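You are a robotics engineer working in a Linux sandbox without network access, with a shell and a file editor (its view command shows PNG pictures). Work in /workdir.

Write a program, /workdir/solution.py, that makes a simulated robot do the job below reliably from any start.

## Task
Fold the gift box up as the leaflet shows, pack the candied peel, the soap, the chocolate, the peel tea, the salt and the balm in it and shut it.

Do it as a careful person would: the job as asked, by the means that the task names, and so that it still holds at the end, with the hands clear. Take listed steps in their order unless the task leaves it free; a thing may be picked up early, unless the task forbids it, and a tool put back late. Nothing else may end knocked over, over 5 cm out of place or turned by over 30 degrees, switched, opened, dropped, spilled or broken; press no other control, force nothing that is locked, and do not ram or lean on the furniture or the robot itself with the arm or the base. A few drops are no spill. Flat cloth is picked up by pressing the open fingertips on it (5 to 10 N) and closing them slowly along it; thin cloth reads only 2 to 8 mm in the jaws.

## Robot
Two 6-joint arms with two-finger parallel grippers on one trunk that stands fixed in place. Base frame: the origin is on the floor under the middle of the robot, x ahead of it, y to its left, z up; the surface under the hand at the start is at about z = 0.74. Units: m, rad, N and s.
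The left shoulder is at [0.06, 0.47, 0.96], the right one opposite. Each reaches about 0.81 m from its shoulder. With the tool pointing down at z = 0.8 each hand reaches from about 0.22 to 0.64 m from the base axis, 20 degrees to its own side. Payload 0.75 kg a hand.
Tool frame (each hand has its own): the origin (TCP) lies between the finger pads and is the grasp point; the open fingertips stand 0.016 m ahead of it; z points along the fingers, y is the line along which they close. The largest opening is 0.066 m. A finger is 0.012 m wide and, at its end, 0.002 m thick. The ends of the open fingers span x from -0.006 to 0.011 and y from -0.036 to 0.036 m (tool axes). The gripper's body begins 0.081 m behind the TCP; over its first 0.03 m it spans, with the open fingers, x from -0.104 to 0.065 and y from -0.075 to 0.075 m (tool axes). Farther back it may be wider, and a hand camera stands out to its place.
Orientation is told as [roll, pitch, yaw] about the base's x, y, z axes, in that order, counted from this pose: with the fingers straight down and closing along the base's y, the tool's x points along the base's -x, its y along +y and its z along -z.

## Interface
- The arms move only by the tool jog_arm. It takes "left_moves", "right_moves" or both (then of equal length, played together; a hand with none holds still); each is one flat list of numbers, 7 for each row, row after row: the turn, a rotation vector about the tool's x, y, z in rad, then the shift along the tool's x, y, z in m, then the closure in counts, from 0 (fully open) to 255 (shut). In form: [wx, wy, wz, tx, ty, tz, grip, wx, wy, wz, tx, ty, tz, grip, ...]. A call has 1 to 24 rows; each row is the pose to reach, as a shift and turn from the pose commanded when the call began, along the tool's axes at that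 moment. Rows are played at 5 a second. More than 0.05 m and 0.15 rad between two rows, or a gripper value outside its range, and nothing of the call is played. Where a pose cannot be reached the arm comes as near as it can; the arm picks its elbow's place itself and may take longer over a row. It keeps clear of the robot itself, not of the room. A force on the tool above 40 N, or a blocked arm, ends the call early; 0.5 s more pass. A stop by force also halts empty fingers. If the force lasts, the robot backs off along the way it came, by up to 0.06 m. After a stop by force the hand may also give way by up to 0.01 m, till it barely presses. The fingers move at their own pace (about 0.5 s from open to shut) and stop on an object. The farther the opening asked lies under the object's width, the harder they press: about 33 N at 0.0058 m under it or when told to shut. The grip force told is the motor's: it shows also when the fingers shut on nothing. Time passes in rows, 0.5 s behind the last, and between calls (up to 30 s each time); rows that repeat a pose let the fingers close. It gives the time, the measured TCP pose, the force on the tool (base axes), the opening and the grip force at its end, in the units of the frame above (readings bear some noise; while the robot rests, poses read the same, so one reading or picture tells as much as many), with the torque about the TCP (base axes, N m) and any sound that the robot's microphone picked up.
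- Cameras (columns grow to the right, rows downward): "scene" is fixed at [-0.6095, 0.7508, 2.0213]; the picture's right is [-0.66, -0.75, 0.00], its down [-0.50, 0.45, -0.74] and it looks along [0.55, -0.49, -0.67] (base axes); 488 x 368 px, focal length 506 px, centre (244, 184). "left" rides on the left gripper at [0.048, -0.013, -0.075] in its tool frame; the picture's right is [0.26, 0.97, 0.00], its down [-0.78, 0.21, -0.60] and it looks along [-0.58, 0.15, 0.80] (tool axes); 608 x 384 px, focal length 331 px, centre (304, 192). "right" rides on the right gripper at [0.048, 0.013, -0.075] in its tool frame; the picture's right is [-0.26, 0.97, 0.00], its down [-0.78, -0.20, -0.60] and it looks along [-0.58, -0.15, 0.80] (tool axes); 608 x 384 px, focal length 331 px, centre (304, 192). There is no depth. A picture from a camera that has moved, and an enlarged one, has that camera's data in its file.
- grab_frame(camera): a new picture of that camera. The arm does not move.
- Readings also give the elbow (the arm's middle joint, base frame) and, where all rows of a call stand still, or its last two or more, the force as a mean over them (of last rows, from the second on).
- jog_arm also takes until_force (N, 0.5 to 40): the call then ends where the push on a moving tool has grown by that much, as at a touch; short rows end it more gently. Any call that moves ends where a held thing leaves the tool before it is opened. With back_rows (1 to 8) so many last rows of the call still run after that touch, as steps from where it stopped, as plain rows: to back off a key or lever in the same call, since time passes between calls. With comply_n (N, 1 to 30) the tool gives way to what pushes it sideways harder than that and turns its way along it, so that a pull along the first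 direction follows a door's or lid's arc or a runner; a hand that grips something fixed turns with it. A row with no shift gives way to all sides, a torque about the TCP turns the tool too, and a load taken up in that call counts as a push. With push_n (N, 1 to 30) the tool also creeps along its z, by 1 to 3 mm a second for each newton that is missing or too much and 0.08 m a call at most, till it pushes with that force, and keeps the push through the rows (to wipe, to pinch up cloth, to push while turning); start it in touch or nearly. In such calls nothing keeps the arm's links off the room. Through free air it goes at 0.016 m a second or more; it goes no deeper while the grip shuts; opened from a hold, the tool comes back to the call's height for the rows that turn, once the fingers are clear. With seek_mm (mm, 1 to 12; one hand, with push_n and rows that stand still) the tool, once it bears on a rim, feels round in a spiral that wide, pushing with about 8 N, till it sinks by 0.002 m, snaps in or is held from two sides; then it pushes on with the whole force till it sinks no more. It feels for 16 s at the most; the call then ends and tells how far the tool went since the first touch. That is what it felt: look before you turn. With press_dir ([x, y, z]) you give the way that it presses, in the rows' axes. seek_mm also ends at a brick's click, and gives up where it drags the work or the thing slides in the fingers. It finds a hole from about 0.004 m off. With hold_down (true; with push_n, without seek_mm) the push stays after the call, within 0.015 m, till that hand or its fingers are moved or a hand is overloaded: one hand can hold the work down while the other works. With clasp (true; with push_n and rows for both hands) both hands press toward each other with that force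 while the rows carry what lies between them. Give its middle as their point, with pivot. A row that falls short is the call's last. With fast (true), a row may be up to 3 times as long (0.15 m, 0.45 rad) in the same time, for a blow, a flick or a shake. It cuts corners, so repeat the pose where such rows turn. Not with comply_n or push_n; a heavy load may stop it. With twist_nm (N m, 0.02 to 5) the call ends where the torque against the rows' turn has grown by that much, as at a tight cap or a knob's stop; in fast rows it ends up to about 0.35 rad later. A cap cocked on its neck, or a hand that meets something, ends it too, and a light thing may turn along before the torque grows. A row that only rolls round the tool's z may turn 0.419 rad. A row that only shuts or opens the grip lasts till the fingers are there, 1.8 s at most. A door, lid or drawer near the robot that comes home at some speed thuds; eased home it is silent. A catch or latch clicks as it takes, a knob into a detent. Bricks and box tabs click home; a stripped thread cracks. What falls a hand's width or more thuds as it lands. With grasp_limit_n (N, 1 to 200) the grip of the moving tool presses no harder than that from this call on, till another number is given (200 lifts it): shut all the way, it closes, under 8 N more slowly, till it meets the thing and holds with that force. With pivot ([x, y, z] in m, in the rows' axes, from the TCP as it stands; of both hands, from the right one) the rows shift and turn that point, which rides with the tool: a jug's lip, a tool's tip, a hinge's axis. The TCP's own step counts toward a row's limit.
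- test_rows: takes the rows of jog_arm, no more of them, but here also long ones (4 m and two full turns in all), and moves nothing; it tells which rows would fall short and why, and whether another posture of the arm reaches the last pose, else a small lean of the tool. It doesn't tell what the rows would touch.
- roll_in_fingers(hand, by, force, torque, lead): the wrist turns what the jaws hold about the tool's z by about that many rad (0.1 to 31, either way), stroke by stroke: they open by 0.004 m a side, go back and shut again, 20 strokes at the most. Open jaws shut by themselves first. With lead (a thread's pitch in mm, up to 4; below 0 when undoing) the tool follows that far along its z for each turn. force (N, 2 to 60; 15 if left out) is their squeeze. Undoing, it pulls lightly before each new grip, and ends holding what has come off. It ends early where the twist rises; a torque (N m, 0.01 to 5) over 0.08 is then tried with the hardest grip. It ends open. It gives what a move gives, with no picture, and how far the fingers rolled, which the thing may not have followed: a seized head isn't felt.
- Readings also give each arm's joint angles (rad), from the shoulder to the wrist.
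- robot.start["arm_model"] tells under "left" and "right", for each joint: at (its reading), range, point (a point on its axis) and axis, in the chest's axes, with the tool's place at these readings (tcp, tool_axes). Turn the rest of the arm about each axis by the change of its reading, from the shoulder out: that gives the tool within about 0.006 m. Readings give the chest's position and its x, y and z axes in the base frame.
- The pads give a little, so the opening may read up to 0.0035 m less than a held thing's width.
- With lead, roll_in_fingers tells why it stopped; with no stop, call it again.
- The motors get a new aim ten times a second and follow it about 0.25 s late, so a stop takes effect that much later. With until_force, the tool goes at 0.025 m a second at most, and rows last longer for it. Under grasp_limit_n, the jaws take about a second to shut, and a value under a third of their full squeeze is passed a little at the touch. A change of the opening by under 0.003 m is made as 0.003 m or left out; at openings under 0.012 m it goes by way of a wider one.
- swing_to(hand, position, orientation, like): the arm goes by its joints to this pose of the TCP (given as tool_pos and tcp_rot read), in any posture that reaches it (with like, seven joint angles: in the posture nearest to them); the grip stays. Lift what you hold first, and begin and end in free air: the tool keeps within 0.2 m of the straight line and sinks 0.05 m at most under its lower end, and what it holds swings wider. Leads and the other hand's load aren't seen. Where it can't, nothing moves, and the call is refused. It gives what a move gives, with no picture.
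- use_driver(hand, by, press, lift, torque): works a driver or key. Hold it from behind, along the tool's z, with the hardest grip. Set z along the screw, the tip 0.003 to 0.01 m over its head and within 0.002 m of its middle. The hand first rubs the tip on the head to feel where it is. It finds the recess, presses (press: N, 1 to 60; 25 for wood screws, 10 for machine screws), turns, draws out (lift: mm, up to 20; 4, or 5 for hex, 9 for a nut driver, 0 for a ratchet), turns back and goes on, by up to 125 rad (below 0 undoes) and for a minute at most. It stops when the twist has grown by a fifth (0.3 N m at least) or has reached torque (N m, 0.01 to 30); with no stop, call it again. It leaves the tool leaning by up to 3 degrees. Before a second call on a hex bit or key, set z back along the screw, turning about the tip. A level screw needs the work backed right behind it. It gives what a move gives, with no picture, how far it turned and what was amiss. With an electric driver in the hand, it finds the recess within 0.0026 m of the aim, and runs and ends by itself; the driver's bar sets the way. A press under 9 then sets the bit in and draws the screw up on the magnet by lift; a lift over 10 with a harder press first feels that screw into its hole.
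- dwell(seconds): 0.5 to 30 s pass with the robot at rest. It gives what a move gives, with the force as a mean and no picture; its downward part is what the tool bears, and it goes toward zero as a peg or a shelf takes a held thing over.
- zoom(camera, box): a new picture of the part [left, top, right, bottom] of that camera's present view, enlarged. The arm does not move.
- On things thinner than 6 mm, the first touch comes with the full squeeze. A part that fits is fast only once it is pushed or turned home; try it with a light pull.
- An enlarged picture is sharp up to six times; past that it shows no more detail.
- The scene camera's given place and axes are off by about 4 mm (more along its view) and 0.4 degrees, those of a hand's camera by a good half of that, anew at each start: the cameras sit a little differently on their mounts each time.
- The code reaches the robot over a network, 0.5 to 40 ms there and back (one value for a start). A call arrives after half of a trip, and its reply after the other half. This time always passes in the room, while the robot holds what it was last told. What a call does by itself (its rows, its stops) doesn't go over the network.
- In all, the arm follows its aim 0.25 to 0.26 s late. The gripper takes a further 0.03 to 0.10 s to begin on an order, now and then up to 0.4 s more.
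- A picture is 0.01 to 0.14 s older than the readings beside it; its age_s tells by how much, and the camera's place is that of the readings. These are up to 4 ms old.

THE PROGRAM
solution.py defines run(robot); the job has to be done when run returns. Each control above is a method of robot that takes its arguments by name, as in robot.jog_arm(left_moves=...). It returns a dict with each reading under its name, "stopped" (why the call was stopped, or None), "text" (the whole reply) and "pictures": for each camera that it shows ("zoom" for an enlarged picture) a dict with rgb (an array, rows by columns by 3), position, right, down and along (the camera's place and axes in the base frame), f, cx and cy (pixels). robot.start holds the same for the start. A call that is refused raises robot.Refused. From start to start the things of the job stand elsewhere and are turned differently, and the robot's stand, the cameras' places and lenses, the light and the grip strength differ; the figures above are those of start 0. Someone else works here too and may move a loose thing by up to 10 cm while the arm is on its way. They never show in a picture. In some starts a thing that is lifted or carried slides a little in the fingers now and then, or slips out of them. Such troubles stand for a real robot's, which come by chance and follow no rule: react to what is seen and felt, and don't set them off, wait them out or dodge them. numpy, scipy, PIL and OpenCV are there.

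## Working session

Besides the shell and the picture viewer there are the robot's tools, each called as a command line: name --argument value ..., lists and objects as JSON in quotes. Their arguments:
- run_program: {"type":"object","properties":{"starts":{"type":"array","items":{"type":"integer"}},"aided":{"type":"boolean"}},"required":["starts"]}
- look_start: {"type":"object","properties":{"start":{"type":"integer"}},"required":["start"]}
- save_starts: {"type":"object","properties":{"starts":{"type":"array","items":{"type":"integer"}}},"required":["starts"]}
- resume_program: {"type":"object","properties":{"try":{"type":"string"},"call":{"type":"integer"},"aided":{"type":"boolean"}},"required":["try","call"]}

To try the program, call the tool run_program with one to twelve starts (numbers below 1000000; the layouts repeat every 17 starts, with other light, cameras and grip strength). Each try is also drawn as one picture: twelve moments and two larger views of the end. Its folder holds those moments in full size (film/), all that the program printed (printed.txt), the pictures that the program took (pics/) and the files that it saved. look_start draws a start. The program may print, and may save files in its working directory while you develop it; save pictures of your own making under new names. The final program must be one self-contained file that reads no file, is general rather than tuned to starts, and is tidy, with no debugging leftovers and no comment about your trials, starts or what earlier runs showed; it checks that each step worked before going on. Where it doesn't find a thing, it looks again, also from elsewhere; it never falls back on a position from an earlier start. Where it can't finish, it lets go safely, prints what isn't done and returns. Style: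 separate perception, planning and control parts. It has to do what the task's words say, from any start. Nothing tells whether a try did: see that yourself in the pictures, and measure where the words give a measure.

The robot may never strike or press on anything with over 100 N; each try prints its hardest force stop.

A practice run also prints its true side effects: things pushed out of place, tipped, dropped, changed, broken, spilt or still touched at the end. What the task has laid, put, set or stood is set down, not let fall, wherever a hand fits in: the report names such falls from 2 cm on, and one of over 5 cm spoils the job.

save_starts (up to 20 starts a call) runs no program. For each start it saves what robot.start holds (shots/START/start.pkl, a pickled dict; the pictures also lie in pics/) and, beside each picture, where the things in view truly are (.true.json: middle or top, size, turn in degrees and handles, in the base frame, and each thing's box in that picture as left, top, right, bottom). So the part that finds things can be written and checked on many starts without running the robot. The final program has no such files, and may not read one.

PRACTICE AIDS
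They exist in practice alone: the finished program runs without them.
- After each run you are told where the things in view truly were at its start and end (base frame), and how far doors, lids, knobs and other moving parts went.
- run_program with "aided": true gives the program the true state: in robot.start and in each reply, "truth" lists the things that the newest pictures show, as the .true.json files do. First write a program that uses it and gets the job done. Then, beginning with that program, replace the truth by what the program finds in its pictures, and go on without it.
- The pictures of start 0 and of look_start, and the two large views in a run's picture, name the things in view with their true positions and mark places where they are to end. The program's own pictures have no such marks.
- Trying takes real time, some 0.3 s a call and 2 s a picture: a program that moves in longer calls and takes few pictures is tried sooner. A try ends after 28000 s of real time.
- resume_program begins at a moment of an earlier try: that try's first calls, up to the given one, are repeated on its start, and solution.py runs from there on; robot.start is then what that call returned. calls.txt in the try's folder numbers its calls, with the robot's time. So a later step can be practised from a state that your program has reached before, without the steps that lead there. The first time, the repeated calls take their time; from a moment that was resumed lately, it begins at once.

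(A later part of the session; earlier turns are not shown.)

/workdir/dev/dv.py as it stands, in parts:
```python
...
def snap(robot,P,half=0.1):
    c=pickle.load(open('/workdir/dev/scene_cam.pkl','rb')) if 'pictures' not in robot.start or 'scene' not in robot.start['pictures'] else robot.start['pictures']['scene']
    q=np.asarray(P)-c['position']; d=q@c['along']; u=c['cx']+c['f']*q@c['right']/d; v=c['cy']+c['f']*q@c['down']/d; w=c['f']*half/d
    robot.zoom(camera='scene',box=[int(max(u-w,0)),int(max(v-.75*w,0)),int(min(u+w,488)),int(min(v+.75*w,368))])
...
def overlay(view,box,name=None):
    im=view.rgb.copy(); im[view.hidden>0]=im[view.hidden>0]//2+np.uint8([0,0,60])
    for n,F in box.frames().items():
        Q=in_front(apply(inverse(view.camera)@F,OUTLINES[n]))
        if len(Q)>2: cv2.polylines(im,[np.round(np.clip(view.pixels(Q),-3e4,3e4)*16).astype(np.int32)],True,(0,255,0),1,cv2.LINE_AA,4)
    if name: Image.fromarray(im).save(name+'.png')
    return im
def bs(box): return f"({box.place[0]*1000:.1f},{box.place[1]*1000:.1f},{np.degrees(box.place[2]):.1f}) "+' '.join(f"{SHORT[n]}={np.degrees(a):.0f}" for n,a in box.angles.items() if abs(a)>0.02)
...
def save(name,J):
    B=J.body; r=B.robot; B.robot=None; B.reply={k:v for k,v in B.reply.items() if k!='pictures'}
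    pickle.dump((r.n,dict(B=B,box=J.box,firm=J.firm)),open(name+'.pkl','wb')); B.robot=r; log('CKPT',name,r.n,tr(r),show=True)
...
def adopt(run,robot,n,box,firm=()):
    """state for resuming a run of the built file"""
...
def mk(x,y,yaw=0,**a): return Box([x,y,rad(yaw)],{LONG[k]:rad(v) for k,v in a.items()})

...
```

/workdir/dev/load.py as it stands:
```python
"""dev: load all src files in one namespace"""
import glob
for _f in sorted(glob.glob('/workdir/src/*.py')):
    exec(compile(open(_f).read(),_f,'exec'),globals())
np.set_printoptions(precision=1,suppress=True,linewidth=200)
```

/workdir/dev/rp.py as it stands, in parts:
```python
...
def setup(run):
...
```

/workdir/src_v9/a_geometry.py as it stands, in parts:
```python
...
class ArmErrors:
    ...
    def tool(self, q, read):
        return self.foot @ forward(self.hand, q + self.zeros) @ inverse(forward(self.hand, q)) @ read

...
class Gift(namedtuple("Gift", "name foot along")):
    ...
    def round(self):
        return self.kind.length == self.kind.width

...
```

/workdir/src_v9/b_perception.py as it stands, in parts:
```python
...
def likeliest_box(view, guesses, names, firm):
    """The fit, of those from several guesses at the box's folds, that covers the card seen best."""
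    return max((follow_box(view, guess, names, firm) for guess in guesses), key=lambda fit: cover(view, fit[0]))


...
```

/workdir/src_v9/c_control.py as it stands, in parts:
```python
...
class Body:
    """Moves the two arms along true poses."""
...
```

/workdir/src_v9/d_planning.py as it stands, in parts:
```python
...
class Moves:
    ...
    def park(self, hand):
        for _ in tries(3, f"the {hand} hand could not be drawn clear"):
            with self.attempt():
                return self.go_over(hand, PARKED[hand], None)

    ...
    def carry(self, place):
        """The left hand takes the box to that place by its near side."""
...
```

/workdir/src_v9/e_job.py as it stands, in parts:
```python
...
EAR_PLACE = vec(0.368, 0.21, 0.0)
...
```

```bash
cd /workdir; cat src/a_geometry.py
```

```text
"""Folds the gift box, packs the six gifts in it and shuts it."""

import re
from collections import namedtuple
from contextlib import contextmanager, suppress
from functools import cached_property
from itertools import product

import cv2
import numpy as np
from scipy.optimize import least_squares
from scipy.spatial.transform import Rotation

# ======================================================================
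# Geometry
# ======================================================================

UP = np.array([0.0, 0.0, 1.0])
DOWN_POSE = np.diag([-1.0, 1.0, -1.0])
HANDS = ("left", "right")
OTHER = {"left": "right", "right": "left"}
TABLE, TABLE_EDGE = 0.74, 0.24
rad = np.radians


class Failed(Exception):
    """A step that went wrong; it may be tried again."""


def vec(*values):
    return np.array(values, float)


def unit(v):
    v = np.asarray(v, float)
    return v / np.linalg.norm(v)


def apart(a, b):
    """The level distance between two points."""
    return np.hypot(a[0] - b[0], a[1] - b[1])


def wrap(angle):
    return (angle + np.pi) % (2 * np.pi) - np.pi


def turn(rotvec):
    return cv2.Rodrigues(np.asarray(rotvec, float))[0]


def turn_of(R):
    return Rotation.from_matrix(R).as_rotvec()


def pose(R=np.eye(3), p=(0, 0, 0)):
    T = np.eye(4)
    T[:3, :3] = R
    T[:3, 3] = p
    return T


def inverse(T):
    return pose(T[:3, :3].T, -T[:3, :3].T @ T[:3, 3])


def apply(T, points):
    return np.asarray(points, float) @ T[:3, :3].T + T[:3, 3]


def twist(x):
    """Pose from a rotation vector and a shift."""
    return pose(turn(x[:3]), x[3:6])


def twist_of(T):
    return np.r_[turn_of(T[:3, :3]), T[:3, 3]]


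def blend(A, B, t):
    R = A[:3, :3] @ turn(t * turn_of(A[:3, :3].T @ B[:3, :3]))
    return pose(R, (1 - t) * A[:3, 3] + t * B[:3, 3])


def on_table(x, y, yaw, height=0.0):
    return pose(turn([0, 0, yaw]), [x, y, TABLE + height])


# ======================================================================
# The robot's shape
# ======================================================================

SHOULDER = {"left": vec(0.06, 0.47, 0.96), "right": vec(0.06, -0.47, 0.96)}
MIRROR = {"left": -1.0, "right": 1.0}
UPPER_ARM, FOREARM, WRIST, CRANK = 0.3059, 0.2999, 0.1997, 0.196
Q_LOW = vec(-3.05, -1.81, 0.04, -3.05, -1.83, -3.05)
Q_HIGH = vec(3.05, 1.22, 3.10, 3.05, 2.19, 3.05)
OPEN = 0.066
TIP = vec(0.004, 0.0, 0.016)
FLARE = 0.096
FINGER = np.array([
    (0.0089, 0.0, 0.016), (-0.0007, 0.0, 0.016), (0.0089, 0.002, 0.016), (-0.0007, 0.002, 0.016),
    (0.0195, 0.005, -0.035), (0.0195, 0.023, -0.035), (0.031, 0.006, -0.050), (0.031, 0.029, -0.050),
    (-0.027, 0.007, -0.058), (-0.027, 0.030, -0.058), (0.033, 0.007, -0.060), (0.033, 0.030, -0.060),
    (0.022, 0.009, -0.081), (0.022, 0.028, -0.081), (-0.022, 0.009, -0.081), (-0.022, 0.028, -0.081)])


def finger_hulls(width):
    """Corner points of the two fingers in the tool frame."""
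    return [(FINGER + [0, width / 2, 0]) * [1, side, 1] for side in (1, -1)]


def finger_points(T, width, side):
    """Corner points of one finger (side +1 or -1) or of both, with the tool at T."""
    return apply(T, np.vstack([hull for s, hull in zip((1, -1), finger_hulls(width)) if s != -side]))


def pad_end(side, width):
    """The middle of a pad's end in the tool frame; side 0 for the middle between both."""
    return TIP + [0, side * width / 2, 0]


def block(low, high):
    return np.array([[x, y, z] for x in (low[0], high[0]) for y in (low[1], high[1]) for z in (low[2], high[2])])


def hand_hulls(width):
    """Convex parts that cover a hand, in the tool frame."""
    return finger_hulls(width) + [block((-0.035, -0.075, -0.13), (0.035, 0.075, -0.081)),
                                  block((-0.104, -0.025, -0.14), (-0.03, 0.025, -0.081)),
                                  block((0.03, -0.035, -0.11), (0.068, 0.035, -0.065)),
                                  block((-0.04, -0.045, -0.23), (0.04, 0.045, -0.11))]


def hand_pose(point, along, closing, local=TIP):
    """The tool pose that points `along`, closes as nearly as can be along `closing`, and has `local` at `point`."""
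    z = unit(along)
    y = unit(closing - np.dot(closing, z) * z)
    R = np.column_stack([np.cross(y, z), y, z])
    return pose(R, point - R @ local)


def leaning(way, degrees):
    """The direction that leans from straight down toward `way`."""
    return unit(way) * np.sin(rad(degrees)) - UP * np.cos(rad(degrees))


def shifted(T, shift):
    return pose(T[:3, :3], T[:3, 3] + shift)


def finger_pose(point, along, closing, side=0, width=0.0):
    """The pose with the end of one pad (side +1 or -1; 0 for both) over a point and down at its height."""
    T = hand_pose(point, along, closing, pad_end(side, width))
    return shifted(T, UP * (point[2] - finger_points(T, width, side)[:, 2].min()))


def chain(hand, q):
    """Elbow, wrist and tool pose at the joint angles q."""
    s = MIRROR[hand]
    waist = turn([0, 0, s * q[0]])
    elbow = SHOULDER[hand] + waist @ vec(np.sin(q[1] + CRANK), 0, np.cos(q[1] + CRANK)) * UPPER_ARM
    forearm = waist @ turn([0, q[1] + q[2], 0])
    wrist = elbow + forearm[:, 2] * FOREARM
    R = forearm @ turn([0, 0, s * q[3]]) @ turn([0, q[4], 0]) @ turn([0, 0, s * q[5]])
    return elbow, wrist, pose(R, wrist + WRIST * R[:, 2])


def forward(hand, q):
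    return chain(hand, q)[2]


def joint_loads(hand, q, point, force):
    """The torques with which the joints exert that force at that point."""
    s = MIRROR[hand]
    elbow, wrist, tool = chain(hand, q)
    across = turn([0, 0, s * q[0]])[:, 1]
    forearm = unit(wrist - elbow)
    axes = [s * UP, across, across, s * forearm, turn(s * q[3] * forearm) @ across, s * tool[:3, 2]]
    hubs = [SHOULDER[hand], SHOULDER[hand], elbow, wrist, wrist, wrist]
    return np.array([axis @ np.cross(point - hub, force) for axis, hub in zip(axes, hubs)])


def joints_for(hand, T):
    """Joint angles that give the tool pose T, or None where the arm is too short."""
    w = T[:3, 3] - WRIST * T[:3, 2] - SHOULDER[hand]
    azimuth, out = np.arctan2(w[1], w[0]), np.hypot(w[0], w[1])
    cos_bend = (w @ w - UPPER_ARM ** 2 - FOREARM ** 2) / (2 * UPPER_ARM * FOREARM)
    if abs(cos_bend) >= 1:
        return None
    bend = np.arccos(cos_bend)
    upper = np.arctan2(out, w[2]) - np.arctan2(FOREARM * np.sin(bend), UPPER_ARM + FOREARM * cos_bend)
    M = (turn([0, 0, azimuth]) @ turn([0, upper + bend, 0])).T @ T[:3, :3]
    s = MIRROR[hand]
    return vec(s * azimuth, upper - CRANK, bend + CRANK, s * np.arctan2(M[1, 2], M[0, 2]),
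               np.arccos(np.clip(M[2, 2], -1, 1)), s * np.arctan2(M[2, 1], -M[2, 0]))


class ArmErrors:
    """How an arm truly stands, against its readings: joint zeros, foot and camera mount."""

    SPREAD = np.r_[0.03, 0.012, 0.012, 0.06, 0.035, 0.06, [0.006] * 2, [0.005] * 3, [0.004] * 3, [0.003] * 3]

    def __init__(self, hand, values=None):
        self.hand = hand
        self.values = np.zeros(len(self.SPREAD)) if values is None else values
        v = self.values
        self.zeros = v[:6]
        tilt = turn([v[6], v[7], 0])
        self.foot = pose(tilt, SHOULDER[hand] - tilt @ SHOULDER[hand] + v[8:11])
        self.mount_turn = turn(v[11:14])
        self.mount_shift = v[14:17]

    def tool(self, q, read):
        return self.foot @ forward(self.hand, q + self.zeros) @ inverse(forward(self.hand, q)) @ read

    def mount(self, told):
        return pose(self.mount_turn @ told[:3, :3], told[:3, 3] + self.mount_shift)

    def joints(self, T):
        q = joints_for(self.hand, inverse(self.foot) @ T)
        return None if q is None else q - self.zeros


# ======================================================================
# The box's shape: X across, Y from the front wall to the lid, origin in the floor's middle
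# ======================================================================

CARD = 0.0028
HALF_X, HALF_Y = 0.0965, 0.0815
FOLDING_PLACE = vec(0.388, 0.205, 0.0)


def _mirrored(outline):
    return [(-x, y) for x, y in outline[::-1]]


def _flipped(outline):
    return [(x, -y) for x, y in outline[::-1]]


def _both(half):
    return half + _mirrored(half)


_SIDE = [(0.0965, -0.0786), (0.1512, -0.0786), (0.1512, 0.0786), (0.0965, 0.0786)]
_EAR = [(0.0994, 0.0786), (0.1494, 0.0786), (0.1494, 0.118), (0.1394, 0.1378), (0.0994, 0.1378)]
_WING = [(0.0918, 0.1428), (0.101, 0.1444), (0.1102, 0.1504), (0.1206, 0.1612), (0.1302, 0.1756),
         (0.1388, 0.1944), (0.1388, 0.264), (0.0918, 0.2822)]
_INNER = [(0.0358, -0.1956), (0.0375, -0.1988), (0.068, -0.1988), (0.0698, -0.1956), (0.0907, -0.1956),
          (0.0936, -0.1432)]

# name: (parent, a point of the crease, its axis, outline)
PANELS = {
    "floor": (None, (0, 0), (1, 0), _both([(0.0965, -0.0815), (0.0965, 0.0815)])),
    "right side": ("floor", (0.0965, 0), (0, -1), _SIDE),
    "left side": ("floor", (-0.0965, 0), (0, 1), _mirrored(_SIDE)),
    "right back ear": ("right side", (0.1244, 0.0786), (1, 0), _EAR),
    "left back ear": ("left side", (-0.1244, 0.0786), (1, 0), _mirrored(_EAR)),
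    "right front ear": ("right side", (0.1244, -0.0786), (-1, 0), _flipped(_EAR)),
    "left front ear": ("left side", (-0.1244, -0.0786), (-1, 0), _flipped(_mirrored(_EAR))),
    "front wall": ("floor", (0, -0.0815), (-1, 0), _both([(0.0978, -0.1376), (0.0978, -0.0815)])),
    "wall top": ("front wall", (0, -0.1368), (-1, 0), _both([(0.094, -0.1432), (0.094, -0.1376)])),
    "inner wall": ("wall top", (0, -0.1432), (-1, 0), _both(_INNER)),
    "back wall": ("floor", (0, 0.0815), (1, 0), _both([(0.0963, 0.0815), (0.0963, 0.1368)])),
    "lid": ("back wall", (0, 0.1368), (1, 0), _both([(0.0922, 0.1368), (0.0922, 0.289)])),
    "right lid wing": ("lid", (0.0918, 0.2128), (0, -1), _WING),
    "left lid wing": ("lid", (-0.0918, 0.2128), (0, 1), _mirrored(_WING)),
    "lid flap": ("lid", (0, 0.289), (1, 0), _both([(0.087, 0.289), (0.0752, 0.3352)])),
}
NAMES = list(PANELS)
OUTLINES = {name: np.array([(x, y, 0.0) for x, y in PANELS[name][3]]) for name in NAMES}


class Box:
    """Where the box lies and how far each crease is folded."""

    def __init__(self, place, angles=None):
        self.place = np.array(place, float)
        self.angles = dict.fromkeys(NAMES[1:], 0.0)
        self.angles.update(angles or {})

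    @property
    def frame(self):
        return on_table(*self.place, CARD / 2)

    def fold(self, *names):
        """The sum of those creases' folds, in degrees."""
        return np.degrees(sum(self.angles[name] for name in names))

    def folded(self, angles):
        return Box(self.place, {**self.angles, **angles})

    def moved(self, shift):
        return Box(self.place + [*shift[:2], 0], self.angles)

    def local(self, point):
        return apply(inverse(self.frame), point)

    def holds(self, point, margin=0.0):
        """Whether a point lies over the box's floor, or within that margin of it."""
        return bool(np.all(abs(self.local(point)[:2]) - margin < (HALF_X, HALF_Y)))

    def corners(self):
        return np.vstack([apply(frame, OUTLINES[name]) for name, frame in self.frames().items()])

    def frames(self):
        """For each panel, the pose that takes its points on the flat blank to the room."""
        frames = {"floor": self.frame}
        for name in NAMES[1:]:
            parent, point, axis, _ = PANELS[name]
            R, h = turn(vec(*axis, 0) * self.angles[name]), vec(*point, 0)
            frames[name] = frames[parent] @ pose(R, h - R @ h)
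        return frames

    def point(self, x, y, z=0.0):
        return apply(self.frame, [x, y, z])

    def way(self, x, y, z=0.0):
        return self.frame[:3, :3] @ vec(x, y, z)


class Crease:
    """A crease of the box in the room: `out` runs over its unfolded panel, which folds toward `up`."""

    def __init__(self, box, name, at=0.0):
        parent, point, axis, _ = PANELS[name]
        frame = box.frames()[parent]
        self.hinge = apply(frame, vec(*point, 0) + at * abs(vec(*axis, 0)))
        self.axis, self.up = frame[:3, :3] @ vec(*axis, 0), frame[:3, 2]
        self.out = np.cross(self.up, self.axis)
        self.fold = np.degrees(box.angles[name])

    def way(self, degrees):
        return self.out * np.cos(rad(degrees)) + self.up * np.sin(rad(degrees))

    def point(self, degrees, radius, outside=CARD / 2):
        """A point on the outer face of the panel, folded by that angle."""
        return self.hinge + radius * self.way(degrees) + outside * self.way(degrees - 90)

    def angle_of(self, point):
        """The fold at which the panel's outer face touches that point."""
        x, y = (point - self.hinge) @ self.out, (point - self.hinge) @ self.up
        return np.degrees(np.arctan2(y, x) + CARD / 2 / np.hypot(x, y)) % 360


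def rest_after(degrees):
    """The fold that a crease keeps once it was held at that angle."""
    return 0.62 * (degrees - 8.5)


class Grip:
    """A hold on a panel by its faces: at a point of the flat blank, with the fingers pointing `along` it."""

    def __init__(self, name, point, along, side):
        self.name, self.local = name, hand_pose(vec(*point), vec(*along, 0), side * UP)

    def on(self, box):
        return box.frames()[self.name] @ self.local


# ======================================================================
# The gifts: each has a white label band across its coloured top
# ======================================================================

Kind = namedtuple("Kind", "hue shade length width")
GIFTS = {"candied peel": Kind(32, 1.03, 0.052, 0.042), "soap": Kind(54, 1.0, 0.052, 0.040),
         "chocolate": Kind(17, 0.57, 0.052, 0.042), "peel tea": Kind(148, 0.6, 0.046, 0.046),
         "salt": Kind(216, 0.77, 0.046, 0.046), "balm": Kind(2, 0.85, 0.044, 0.044)}
GIFT_HEIGHT = 0.0177


class Gift(namedtuple("Gift", "name foot along")):
    """A gift with the middle of its underside and the level direction of its label."""

    @property
    def kind(self):
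        return GIFTS[self.name]

    @property
    def round(self):
        return self.kind.length == self.kind.width

    def gap_to(self, point):
        """The level distance from the gift's rim to a point."""
        if self.round:
            return apart(point, self.foot) - self.kind.width / 2
        offset = [(point - self.foot) @ way for way in (self.along, np.cross(UP, self.along))]
        return np.max(np.abs(offset) - vec(self.kind.length, self.kind.width) / 2)
```

```bash
cd /workdir/dev; cat > t7016.py <<'E'
from rp import *
view,fs,err,box=setup('119_start7016')
print(bs(box)); print({h:np.round(e.values,4) for h,e in err.items()})
print([os.path.basename(f) for f in fs])
b=mk(0.388,0.205,0,LS=74,RS=80)
ims=[]
for f in fs[-6:]:
    v=view(f)
    for names in ([],['left side'],['left side','right side']):
        bb,ag=likeliest_box(v,[b],names,())
        print(os.path.basename(f),names,bs(bb),round(ag.share,2))
    ims.append(overlay(v,bb))
Image.fromarray(np.vstack([np.hstack(ims[i:i+2]) for i in (0,2,4)])).save('/workdir/m.png')
E
python3 t7016.py
```

```text
(415.6,49.2,33.8) 
{'left': array([ 0., -0., -0., -0.,  0., -0., -0.,  0., -0.,  0., -0.,  0., -0., -0.,  0.,  0., -0.]), 'right': array([-0. ,  0. ,  0. ,  0.1,  0. , -0. ,  0. , -0. ,  0. , -0. , -0. ,  0. , -0. , -0. ,  0. ,  0. , -0. ])}
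['082_left.png', '117_left.png', '156_left.png', '187_left.png', '204_left.png', '225_left.png', '246_left.png', '275_left.png', '305_left.png', '325_left.png', '344_left.png', '360_left.png', '374_left.png', '389_left.png', '405_left.png', '422_left.png']
344_left.png [] (357.0,206.7,2.2) RS=81 LS=73 0.97
344_left.png ['left side'] (356.6,206.2,2.3) RS=80 LS=71 0.97
344_left.png ['left side', 'right side'] (356.6,206.2,2.3) RS=80 LS=71 0.97
360_left.png [] (356.1,206.2,2.3) RS=80 LS=72 0.94
360_left.png ['left side'] (355.8,206.2,2.3) RS=80 LS=72 0.94
360_left.png ['left side', 'right side'] (355.8,206.2,2.3) RS=80 LS=73 0.94
374_left.png [] (356.3,206.0,2.3) RS=80 LS=73 0.92
374_left.png ['left side'] (356.0,206.0,2.3) RS=80 LS=72 0.95
374_left.png ['left side', 'right side'] (356.2,206.1,2.3) RS=80 LS=73 0.94
389_left.png [] (356.1,206.1,2.3) RS=80 LS=72 0.97
389_left.png ['left side'] (355.9,206.2,2.3) RS=81 LS=72 0.97
389_left.png ['left side', 'right side'] (356.0,206.3,2.3) RS=81 LS=72 0.96
405_left.png [] (356.3,206.3,2.3) RS=80 LS=72 0.95
405_left.png ['left side'] (356.1,206.3,2.3) RS=80 LS=72 0.95
405_left.png ['left side', 'right side'] (356.1,206.3,2.3) RS=80 LS=72 0.95
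422_left.png [] (356.1,206.1,2.3) RS=80 LS=72 0.94
422_left.png ['left side'] (355.8,206.1,2.3) RS=80 LS=72 0.95
422_left.png ['left side', 'right side'] (355.8,206.1,2.3) RS=80 LS=72 0.95
```

View /workdir/m.png

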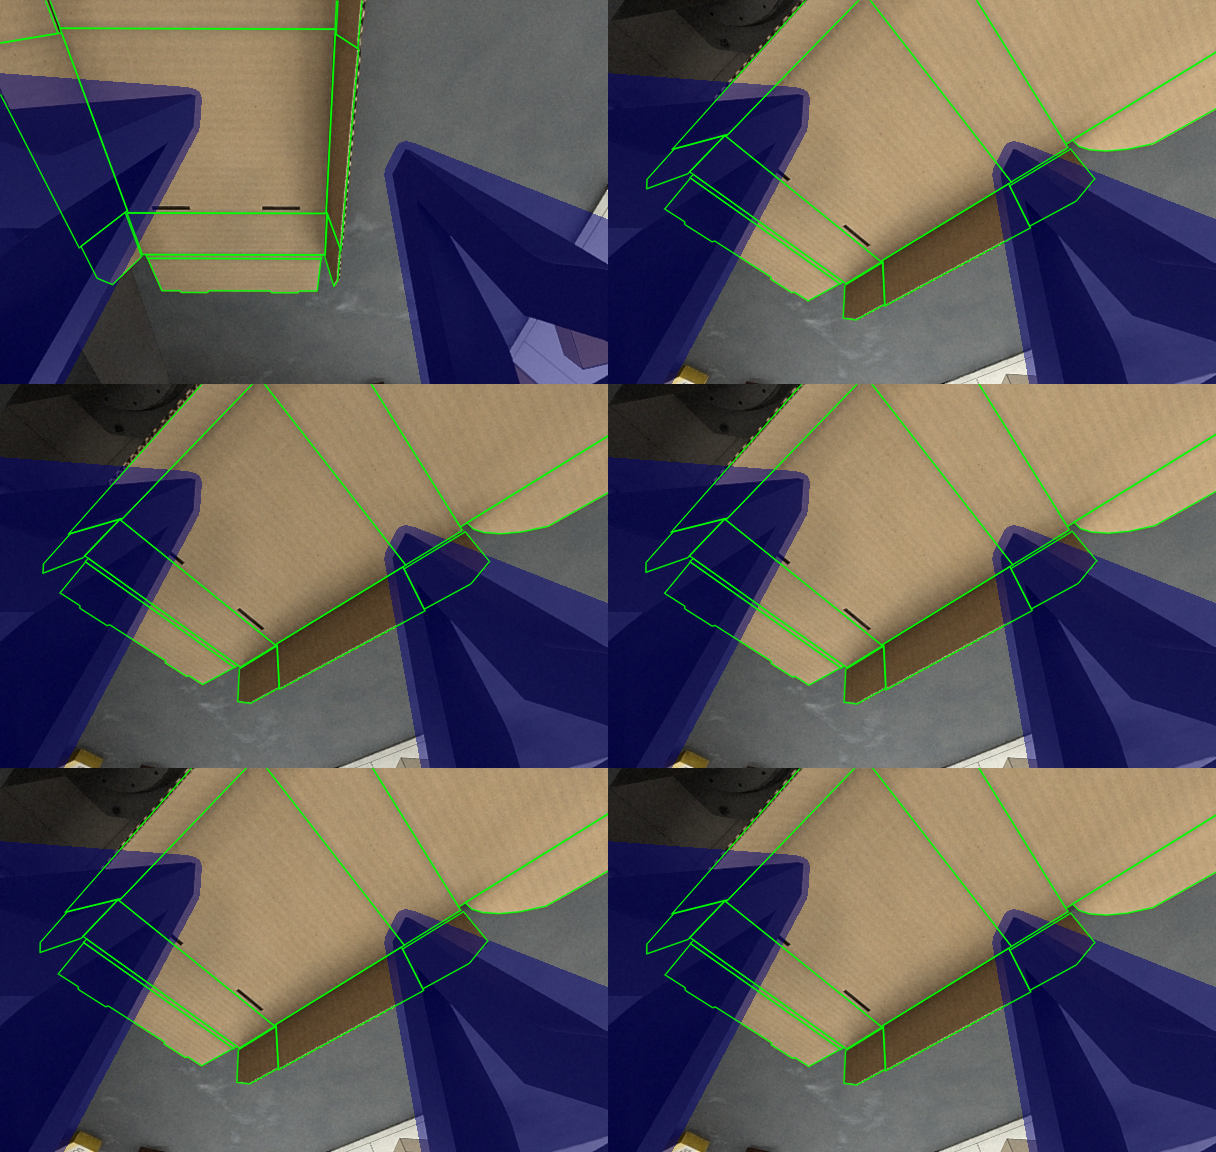

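```bash
cd /workdir; cat > solution.py <<'E'
import sys; sys.path.insert(0,'/workdir/dev')
from dv import *
def run(robot):
    J=adopt('119_start7016',robot,302,mk(0.3566,0.2062,2.3,LS=71.5,RS=80))
    J.park('right')
    r=J.body.robot
    _t=Body.take
    def t(s,reply):
        _t(s,reply); a=s.arms['left']
        print(r.n,reply['stopped'],np.round(a.q,2),np.round(a.tool[:3,3],4),round(a.width,4),np.round(a.force),[ (k,reply[k]) for k in reply if not re.match(r'(clock|left_|right_|chest|heard|stopped|stops so|truth|text|pictures)',k)])
    Body.take=t
    try: J.carry(EAR_PLACE)
    except Failed as w: print('FAILED',w)
    snap(r,J.arms['left'].tool[:3,3],0.25)
E
```

```text
(no output)
```

resume_program --try "119_start7016" --call 302 --aided true

```text
start 7016: the program ran to its end; ended at 516 s after 13 calls; force stops 0; side effects: none; picture: runs/120_start7016/film.png
truly, at the start (base frame, m): gift box middle [0.421, 0.048, 0.741], turned 34.0 degrees; gift box inside top [0.42, 0.049, 0.743], turned 34.0 degrees; soap middle [0.474, -0.271, 0.749], turned -92.0 degrees; chocolate middle [0.569, -0.226, 0.748], turned -63.0 degrees; salt middle [0.436, -0.361, 0.749], turned -113.0 degrees; balm middle [0.533, -0.36, 0.748], turned -56.0 degrees; gift box left side middle [0.318, -0.021, 0.741], turned to 0.0 degrees (shut 90.0, open 0.0); gift box left back ear middle [0.258, 0.068, 0.741], turned to 0.0 degrees (shut 90.0, open 0.0); gift box left front ear middle [0.378, -0.111, 0.741], turned to -0.0 degrees (shut 90.0, open 0.0); gift box back wall middle [0.36, 0.139, 0.741], turned to -0.0 degrees (shut 90.0, open 0.0); gift box left lid wing middle [0.206, 0.165, 0.741], turned to 0.0 degrees (shut 90.0, open 0.0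); gift box front wall middle [0.482, -0.043, 0.741], turned to -0.0 degrees (shut 90.0, open 0.0); gift box wall top middle [0.499, -0.068, 0.741], turned to -0.0 degrees (shut 90.0, open 0.0); gift box lid middle [0.302, 0.225, 0.741], turned to -0.0 degrees (shut 90.0, open 0.0); gift box inner wall middle [0.516, -0.094, 0.741], turned to -0.0 degrees (shut 90.0, open 0.0); gift box right side middle [0.524, 0.117, 0.741], turned to 0.0 degrees (shut 90.0, open 0.0)
truly, at the end (base frame, m): gift box middle [0.361, 0.205, 0.742], turned 2.0 degrees; candied peel middle [0.304, -0.248, 0.749], turned -97.0 degrees; gift box inside top [0.361, 0.207, 0.743], turned 2.0 degrees; soap middle [0.474, -0.271, 0.749], turned -92.0 degrees; chocolate middle [0.569, -0.226, 0.748], turned -63.0 degrees; peel tea middle [0.312, -0.329, 0.749], turned -111.0 degrees; salt middle [0.436, -0.361, 0.749], turned -113.0 degrees; balm middle [0.533, -0.36, 0.748], turned -56.0 degrees; gift box left side middle [0.256, 0.201, 0.768], turned to 71.7 degrees (shut 90.0, open 0.0); gift box left back ear middle [0.251, 0.308, 0.767], turned to -1.1 degrees (shut 90.0, open 0.0); gift box back wall middle [0.356, 0.314, 0.741], turned to -0.0 degrees (shut 90.0, open 0.0); gift box left front ear middle [0.26, 0.093, 0.767], turned to -1.1 degrees (shut 90.0, open 0.0); gift box left lid wing middle [0.239, 0.417, 0.742], turned to 0.0 degrees (shut 90.0, open 0.0); gift box front wall middle [0.365, 0.096, 0.742], turned to 0.0 degrees (shut 90.0, open 0.0); gift box wall top middle [0.367, 0.065, 0.742], turned to 0.0 degrees (shut 90.0, open 0.0); gift box lid middle [0.352, 0.418, 0.741], turned to -0.0 degrees (shut 90.0, open 0.0)
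truly, parts that move: gift box left side turns from 90 (shut) to 0 (open) degrees: 0 at the start, 0 to 131.1 on the way, 71.7 at the end; gift box left back ear turns from 90 (shut) to 0 (open) degrees: 0 at the start, -1.1 to 0 on the way, -1.1 at the end; gift box left front ear turns from 90 (shut) to 0 (open) degrees: -0 at the start, -1.1 to -0 on the way, -1.1 at the end; gift box back wall turns from 90 (shut) to 0 (open) degrees: -0 at the start, -0 to -0 on the way, -0 at the end; gift box left lid wing turns from 90 (shut) to 0 (open) degrees: 0 at the start, 0 to 0 on the way, 0 at the end; gift box front wall turns from 90 (shut) to 0 (open) degrees: -0 at the start, -0 to 0.2 on the way, 0 at the end; gift box wall top turns from 90 (shut) to 0 (open) degrees: -0 at the start, -0 to -0 on the way, 0 at the end; gift box lid turns from 90 (shut) to 0 (open) degrees: -0 at the start, -0 to -0 on the way, -0 at the end
308 None [ 0.5  0.3  1.7 -0.   1.2 -1.2] [0.4 0.3 0.9] 0.0659 [-1.  1. -1.] []
309 None [ 1.1 -0.   2.4 -0.5  0.7 -0. ] [0.2 0.2 0.9] 0.0303 [ 4. -4. -2.] [("left joints allow a turn about the tool's z of", [2.967, -2.967])]
310 None [ 1.1  0.1  2.4 -0.6  0.6  0.1] [0.2 0.2 0.8] 0.0303 [ 1. -1.  3.] [("left joints allow a turn about the tool's z of", [3.142, -2.793])]
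311 None [ 1.1  0.1  2.4 -0.6  0.6  0.1] [0.2 0.2 0.8] 0.0303 [-2.  5.  1.] [("left joints allow a turn about the tool's z of", [3.142, -2.967])]
312 None [ 1.1  0.1  2.4 -0.6  0.6  0.1] [0.2 0.2 0.8] 0.0303 [-2.  4. -1.] [("left joints allow a turn about the tool's z of", [3.142, -2.967])]
313 None [ 1.1  0.2  2.4 -0.7  0.5  0.2] [0.2 0.2 0.8] 0.0303 [-2.  4.  3.] [("left joints allow a turn about the tool's z of", [0.0, -2.793])]
314 None [ 1.1  0.2  2.4 -0.7  0.5  0.2] [0.2 0.2 0.8] 0.0303 [-2.  3.  4.] [('left hand out of reach, approached as far as the arm can', "row 1 (row 1: the arm would meet the robot's body; short by 0.007 m and 0.017 rad)"), ("left joints allow a turn about the tool's z of", [0.0, -2.793])]
FAILED the left hand met something
```

```bash
cd /workdir; sed -n 126,400p src/e_job.py
```

```text
    # ---- the front wall ----

    def front(self, wall, top, inner):
        return self.box.folded(in_radians(dict(zip(FRONT, (wall, top, inner)))))

    def raise_front_wall(self):
        """Grips the inner wall and lifts the front wall by it, long enough for its crease to set."""
        wall, inner = self.box.fold("front wall"), self.box.fold("inner wall")
        there = [self.front(a, 0, b) for a, b in np.linspace((wall, inner), (70, 46), 9)]
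        back = [self.front(a, 0, b) for a, b in np.linspace((70, 46), (40, 54), 4)]
        grip = self.take("right", "inner wall", (-0.05, -0.185, 0), (0, 1), there, 20)
        self.move("right", [grip.on(box) for box in there], 0.05)
        self.make_good("right", grip.on(there[-1]))
        self.body.wait(6.0)
        self.note("  raised")
        self.move("right", [grip.on(box) for box in back], 0.05)
        self.box = back[-1]
        self.let_go("right")

    def under_front_wall(self, degrees, force=0, off=0.0):
        """The open right hand with its lower fingertip on the front wall, folded by that angle."""
        crease, inward = Crease(self.box, "front wall", FORMER_X), self.box.way(0, 1)
        tip = crease.point(degrees, 0.053 - 0.0003 * self.box.fold("wall top"), CARD / 2 + off)
        return Step(hand_pose(tip, leaning(inward, 52), inward, pad_end(-1, OPEN)), OPEN,
                    force * crease.way(degrees + 90))

    def former(self, top, inner):
        """One fingertip on the upright front wall and the other on the inner wall, with its creases so folded."""
        box, inward = self.front(90, top, inner), self.box.way(0, 1)
        tip = Crease(box, "front wall", FORMER_X).point(90, 0.033)
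        span = Crease(box, "inner wall", FORMER_X).point(inner, 0.026) - tip
        lean = np.clip(np.degrees(np.arctan2(span @ UP, span @ inward)), -3, 52)
        gap = min(np.linalg.norm(span), OPEN)
        return Step(hand_pose(tip, leaning(inward, lean), inward, pad_end(-1, gap)), gap,
                    5 * inward - 3 * np.sin(rad(top + inner)) * UP)

    def roll_front_wall(self):
        """One finger stands the front wall up against the ears; the other then draws the inner wall over and down."""
        right, wall = self.arms["right"], self.box.fold("front wall")
        under = self.under_front_wall(wall, off=0.006).tool
        start = shifted(under, -0.05 * under[:3, 2])
        self.body.limit_grip("right", 30)
        self.go_over("right", start, OPEN)
        self.move("right", [start])
        self.make_good("right", start, within=0.002)
        self.move("right", [under], 0.05)
        self.note("  ready")
        self.move("right", [self.under_front_wall(a, f) for a, f in np.linspace((wall, 1), (94, 6), 8)], 0.04)
        self.box = self.box.moved(self.box.way(0, self.box.local(apply(right.tool, pad_end(-1, right.width)))[1]
                                               + HALF_Y + CARD / 2))
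        self.note(f"  up {self.box.place * 1000}")
        self.move("right", [self.former(*ROLL_COURSE[0])], 0.03)
        for first, last in zip(ROLL_COURSE, ROLL_COURSE[1:]):
            self.move("right", [self.former(*state) for state in np.linspace(first, last, 8)], 0.04)
            self.note(f"  formed {np.round(last[:3])}")
        self.move("right", [Step(width=0)] * 8)
        self.body.wait(3.0)
        self.note("  squeezed")
        self.check_front_held()
        self.move("right", [Step(right.tool, push=0)], 0.02)
        self.box = self.front(90, 35, 128).folded(in_radians(TRAY))

    def check_front_held(self):
        if not 0.005 < self.arms["right"].width < 0.024:
            raise Failed("the front wall is not between the fingers")

    def press_tabs_home(self):
        """The left fingers press on the wall's top, beside the right ones that hold it folded, till the tabs click."""
        self.survey("left", -0.03, 0.01, distance=0.3, slope=54)
        self.note("  seen")
        self.check_front_held()
        T = hand_pose(self.box.point(-0.078, RIDGE_Y, RIDGE_Z), leaning(self.box.way(0.18, -1), 31), self.box.way(1, 0))
        away = shifted(T, self.box.way(0, 0.06, 0.05))
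        self.go_over("left", away, 0)
        self.move("left", [shifted(T, 0.012 * UP)])
        self.make_good("left", shifted(T, 0.012 * UP))
        self.move("left", [shifted(self.arms["left"].goal, -0.012 * UP)], 0.02)
        clicks = self.body.clicks
        self.move("left", [Step(push=-force * UP) for force in (5, 10, 15)], 0.02)
        for _ in range(4):
            for squeeze, force in ((30, 15), (14, 24), (8, 29), (5, 32)):
                self.body.limit_grip("right", squeeze)
                self.move("left", [Step(push=-force * UP)] * 10)
                self.note(f"  squeeze {squeeze} push {force}")
            if self.body.clicks > clicks:
                break
        self.body.wait(4.0)
        self.move("left", [Step(self.arms["left"].tool, push=0), shifted(T, 0.012 * UP), away])
        self.let_go("right", 0.03)

    def bear_on_ridge(self, T):
        """The shut right fingers come down on the front wall's top in that pose, and go on pressing lightly."""
        self.go_over("right", T, 0, 0.14)
        self.move("right", [shifted(T, 0.012 * UP)])
        self.make_good("right", shifted(T, 0.012 * UP))
        down = shifted(self.arms["right"].goal, -0.012 * UP)
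        self.move("right", [down, Step(push=-6 * UP), Step(push=-12 * UP)], 0.03)

    def press_inner_edge(self, force):
        right, along = self.arms["right"], self.box.way(1, 0)
        T = hand_pose(self.box.point(0, RIDGE_Y + 0.001, RIDGE_Z), leaning(along, 8), -along)
        self.bear_on_ridge(T)
        self.note(f"  on top {self.box.local(apply(right.tool, TIP)) * 1000}")
        if right.tool[2, 3] < T[2, 3] - 0.005:
            raise Failed("the fingers missed the wall's top")
        self.move("right", [Step(push=-push * UP) for push in np.linspace(15, force, 6)], 0.02)
        self.body.wait(14.0)
        self.note(f"  levelled {self.box.local(apply(right.tool, TIP)) * 1000}")
        self.move("right", [Step(right.tool, push=0), shifted(T, 0.012 * UP)], 0.03)

    def level_wall_top(self):
        """The tabs take before the wall's top is quite level, so its inner edge is pressed down the rest of the way."""
        self.park("left")
        for force in (30, 27, 24):
            with self.attempt():
                self.press_inner_edge(force)
                break
            self.survey("right", 0, 0, distance=0.33)
        self.park("right")

    def fold_front(self):
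        self.fold_flat_panel("inner wall", EAR_PLACE)
        for k in tries(5, "the front wall would not lock"):
            self.bring_to(FRONT_PLACE, 0.009)
            with self.attempt():
                self.press("left", 0, 0.04, 15, 35)
                self.survey("right", 0, -0.1, ["inner wall"] if self.box.fold("front wall") < 28 else ())
                self.note("front held")
                for _ in range(3):
                    if self.box.fold("front wall") > 28:
                        self.roll_front_wall()
                        self.press_tabs_home()
                        break
                    self.raise_front_wall()
                    self.survey("right", 0, -0.07, ["front wall", "inner wall"])
                    self.note("front raised")
            self.park("right")
            self.survey("left", 0, -0.04, guesses=[self.front(*state) for state in FRONT_STATES], slope=58)
            self.note("front")
            if self.box.fold("front wall") > 84 and (self.body.clicks or k > 1):
                break
        self.box = self.front(*FRONT_STATES[-1]).folded(in_radians(TRAY))
        self.firm = (*FRONT, *TRAY)
        self.level_wall_top()

    # ---- the back wall and the lid ----

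    def crease_lid(self):
        """Creases the lid's wings and its flap while the lid still lies on the table."""
        for name in ("left lid wing", "right lid wing", "lid flap"):
            self.bring_to(LID_PLACE, 0.016, 5)
            self.fold_flat_panel(name, LID_PLACE)

    def hold_by_ridge(self):
        """The back of a right finger, which cannot dig in as a tip does, presses on the front wall's top."""
        T = hand_pose(self.box.point(0, RIDGE_Y + 0.008, RIDGE_Z), leaning(self.box.way(0, 1), 62), self.box.way(0, 1))
        self.bear_on_ridge(T)

    def back(self, wall, lid, flap=None):
        return self.box.folded(in_radians({"back wall": wall, "lid": lid} | ({"lid flap": flap} if flap else {})))

    def from_behind(self, point, lean):
        """The left hand's pose with its shut fingertips at that point, pointing toward the box's front."""
        return hand_pose(point, leaning(self.box.way(0, -1), lean), self.box.way(0, 1, -1))

    def behind_lid(self, wall, lid, radius, lean=72):
        return self.from_behind(Crease(self.back(wall, lid), "lid").point(lid, radius, CARD / 2 + 0.002), lean)

    def lift_lid(self):
        """Lifts the lid by its flap, so that it stays far enough off the table for a finger to get under it."""
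        there = [self.back(0.3 * a, 0.7 * a) for a in np.linspace(self.box.fold("back wall", "lid"), 46, 6)]
        back = [self.back(0.3 * a, 0.7 * a) for a in np.linspace(46, 18, 4)]
        grip = self.take("left", "lid flap", (0.0, 0.315, 0), (0, -1), there)
        self.move("left", [grip.on(box) for box in there], 0.08)
        self.make_good("left", grip.on(there[-1]), within=0.003)
        self.body.wait(5.0)
        self.note("  lifted")
        self.move("left", [grip.on(box) for box in back], 0.08)
        self.box = back[-1]
        self.let_go("left")
        self.note("  let go")

    def push_back_wall_up(self):
        """The left fingers get under the lid, work down to its crease and push the back wall upright."""
        scoop = [self.from_behind(self.box.point(0, y, z), lean) for y, z, lean in
                 ((0.315, 0.012, 45), (0.272, 0.012, 45), (0.258, 0.06, 70), (0.215, 0.07, 75), (0.165, 0.06, 72))]
        self.go_over("left", scoop[0], 0, 0.14)
        self.move("left", scoop, 0.07)
        self.note("  under")
        for wall, lid in ((30, 36), (45, 33), (60, 32), (75, 30), (90, 28)):
            T = self.behind_lid(wall, lid, 0.048)
            self.move("left", [T], 0.05)
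            self.make_good("left", T, within=0.003)
            self.note(f"  wall {wall} {lid}")
        self.body.wait(6.0)
        self.note("  held")
        self.move("left", [self.behind_lid(70, 22, 0.048), self.behind_lid(45, 12, 0.055)], 0.08)
        self.box = self.back(48, 12)

    def leave_lid(self):
        """The left hand comes straight back, out of the way of a lid that springs open."""
        here = self.arms["left"].tool
        out = shifted(here, self.box.way(0, 0.24 - self.box.local(apply(here, TIP))[1]))
        if self.box.local(apply(here, TIP))[1] < 0.23:
            with self.attempt():
                self.move("left", [out, shifted(out, self.box.way(0, 0.02, 0.08))], 0.1)

    def raise_back_wall(self):
        self.bring_to(PACKING_PLACE, 0.008, 3)
        for _ in tries(4, "the back wall would not stand up"):
            with self.attempt():
                self.hold_by_ridge()
                if self.box.fold("back wall", "lid") < 18:
                    self.lift_lid()
                self.push_back_wall_up()
            self.leave_lid()
            self.survey("right", 0, 0.03, ["back wall", "lid"], 0.33, [self.back(*state) for state in RISING_STATES])
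            self.note("back wall")
            if self.box.fold("back wall") > 30:
                return

    # ---- packing ----

    def filled_places(self, view):
        """The places on the box's floor where that view shows gifts."""
        gifts = find_gifts(view, self.box.point(0, 0, CARD / 2), 0.11)
        self.note(f"packed {[(n[:4], np.round(self.box.local(g.foot)[:2] * 1000).tolist()) for n, g in gifts.items()]}")
        return [self.box.local(gift.foot) for gift in gifts.values() if self.box.holds(gift.foot)]

    def look_into_box(self, expected):
        """The places in the box where gifts lie; while there are too few, it looks again from elsewhere."""
        places = self.filled_places(self.survey("right", 0, 0, distance=0.33))
        for way, slope in ((None, 66), (self.box.way(1, 0.3), 78)):
            if len(places) < expected:
                view = self.view_of("right", self.box.point(0.01, 0.015), 0.38, way, slope)
                places += [place for place in self.filled_places(view) if not lies_at(place, places)]
        return places

    def look_for_gifts(self, names, distance):
        """Looks over the table from that distance, until those gifts have been seen or all of it has."""
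        gifts, unseen = {}, GIFT_SPOTS
        while unseen and len(gifts) < len(names):
            slope = int(np.interp(apart(unseen[0], SHOULDER["right"]), (0.22, 0.38), (82, 66)))
            view = self.view_of("right", unseen[0], distance, slope=slope)
            for gift in find_gifts(view, unseen[0], 0.25, names, self.box).values():
                gifts = {name: other for name, other in gifts.items() if apart(other.foot, gift.foot) > 0.03}
                gifts[gift.name] = gift
            unseen = [spot for spot in unseen[1:] if apart(spot, unseen[0]) > 0.2 or not view.shows(spot, 0.05)]
        return gifts

    def grasp_pose(self, foot, way, lean):
        """The right hand round a gift, leaning toward `way` and closing across it."""
        return hand_pose(foot + GRASP_HEIGHT * UP, leaning(way, lean), np.cross(UP, way))

    def can_grasp(self, foot, way, lean, others):
        """Whether the arm reaches that grasp, with the hand clear of the leaflet, the box and the other gifts."""
        T = self.grasp_pose(foot, way, lean)
        corners = apply(T, np.vstack(hand_hulls(OPEN)))
        tips = [apply(T, pad_end(side, OPEN + 0.008)) for side in (1, -1)]
        return (all(self.arms["right"].at_ease(shifted(T, height * UP)) for height in (0, 0.08))
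                and within_room(T, max(past_leaflet(foot[None]) + 0.03, 0))
                and not any(self.box.holds(corner, 0.004) for corner in corners if corner[2] < TABLE + RIDGE_Z + 0.006)
                and all(other.gap_to(tip) > 0.008 for other in others for tip in tips))

    def plain_grasp(self, gift, others):
        """The way and lean of a grasp with which the gift can go into the box, if there is room for one."""
        out = outward("right", gift.foot)
        ways = [turn(rad(a) * UP) @ out for a in range(-120, 121, 30)] if gift.round else [gift.along, -gift.along]
        grasps = [(way, lean) for lean in (12, 18) for way in sorted(ways, key=lambda way: -way @ out)]
        return next((grasp for grasp in grasps if self.can_grasp(gift.foot, *grasp, others)), None)

    def glance(self, gift, T):
        """The gift as it is seen from close over the grasp T or, where the light blinds that view, from beside it."""
        hovers = [T @ pose(p=shift) for shift in ((0, 0, -0.07), (0, 0.04, -0.11), (0, -0.04, -0.11))]
        self.go_over("right", hovers[0], OPEN)
```

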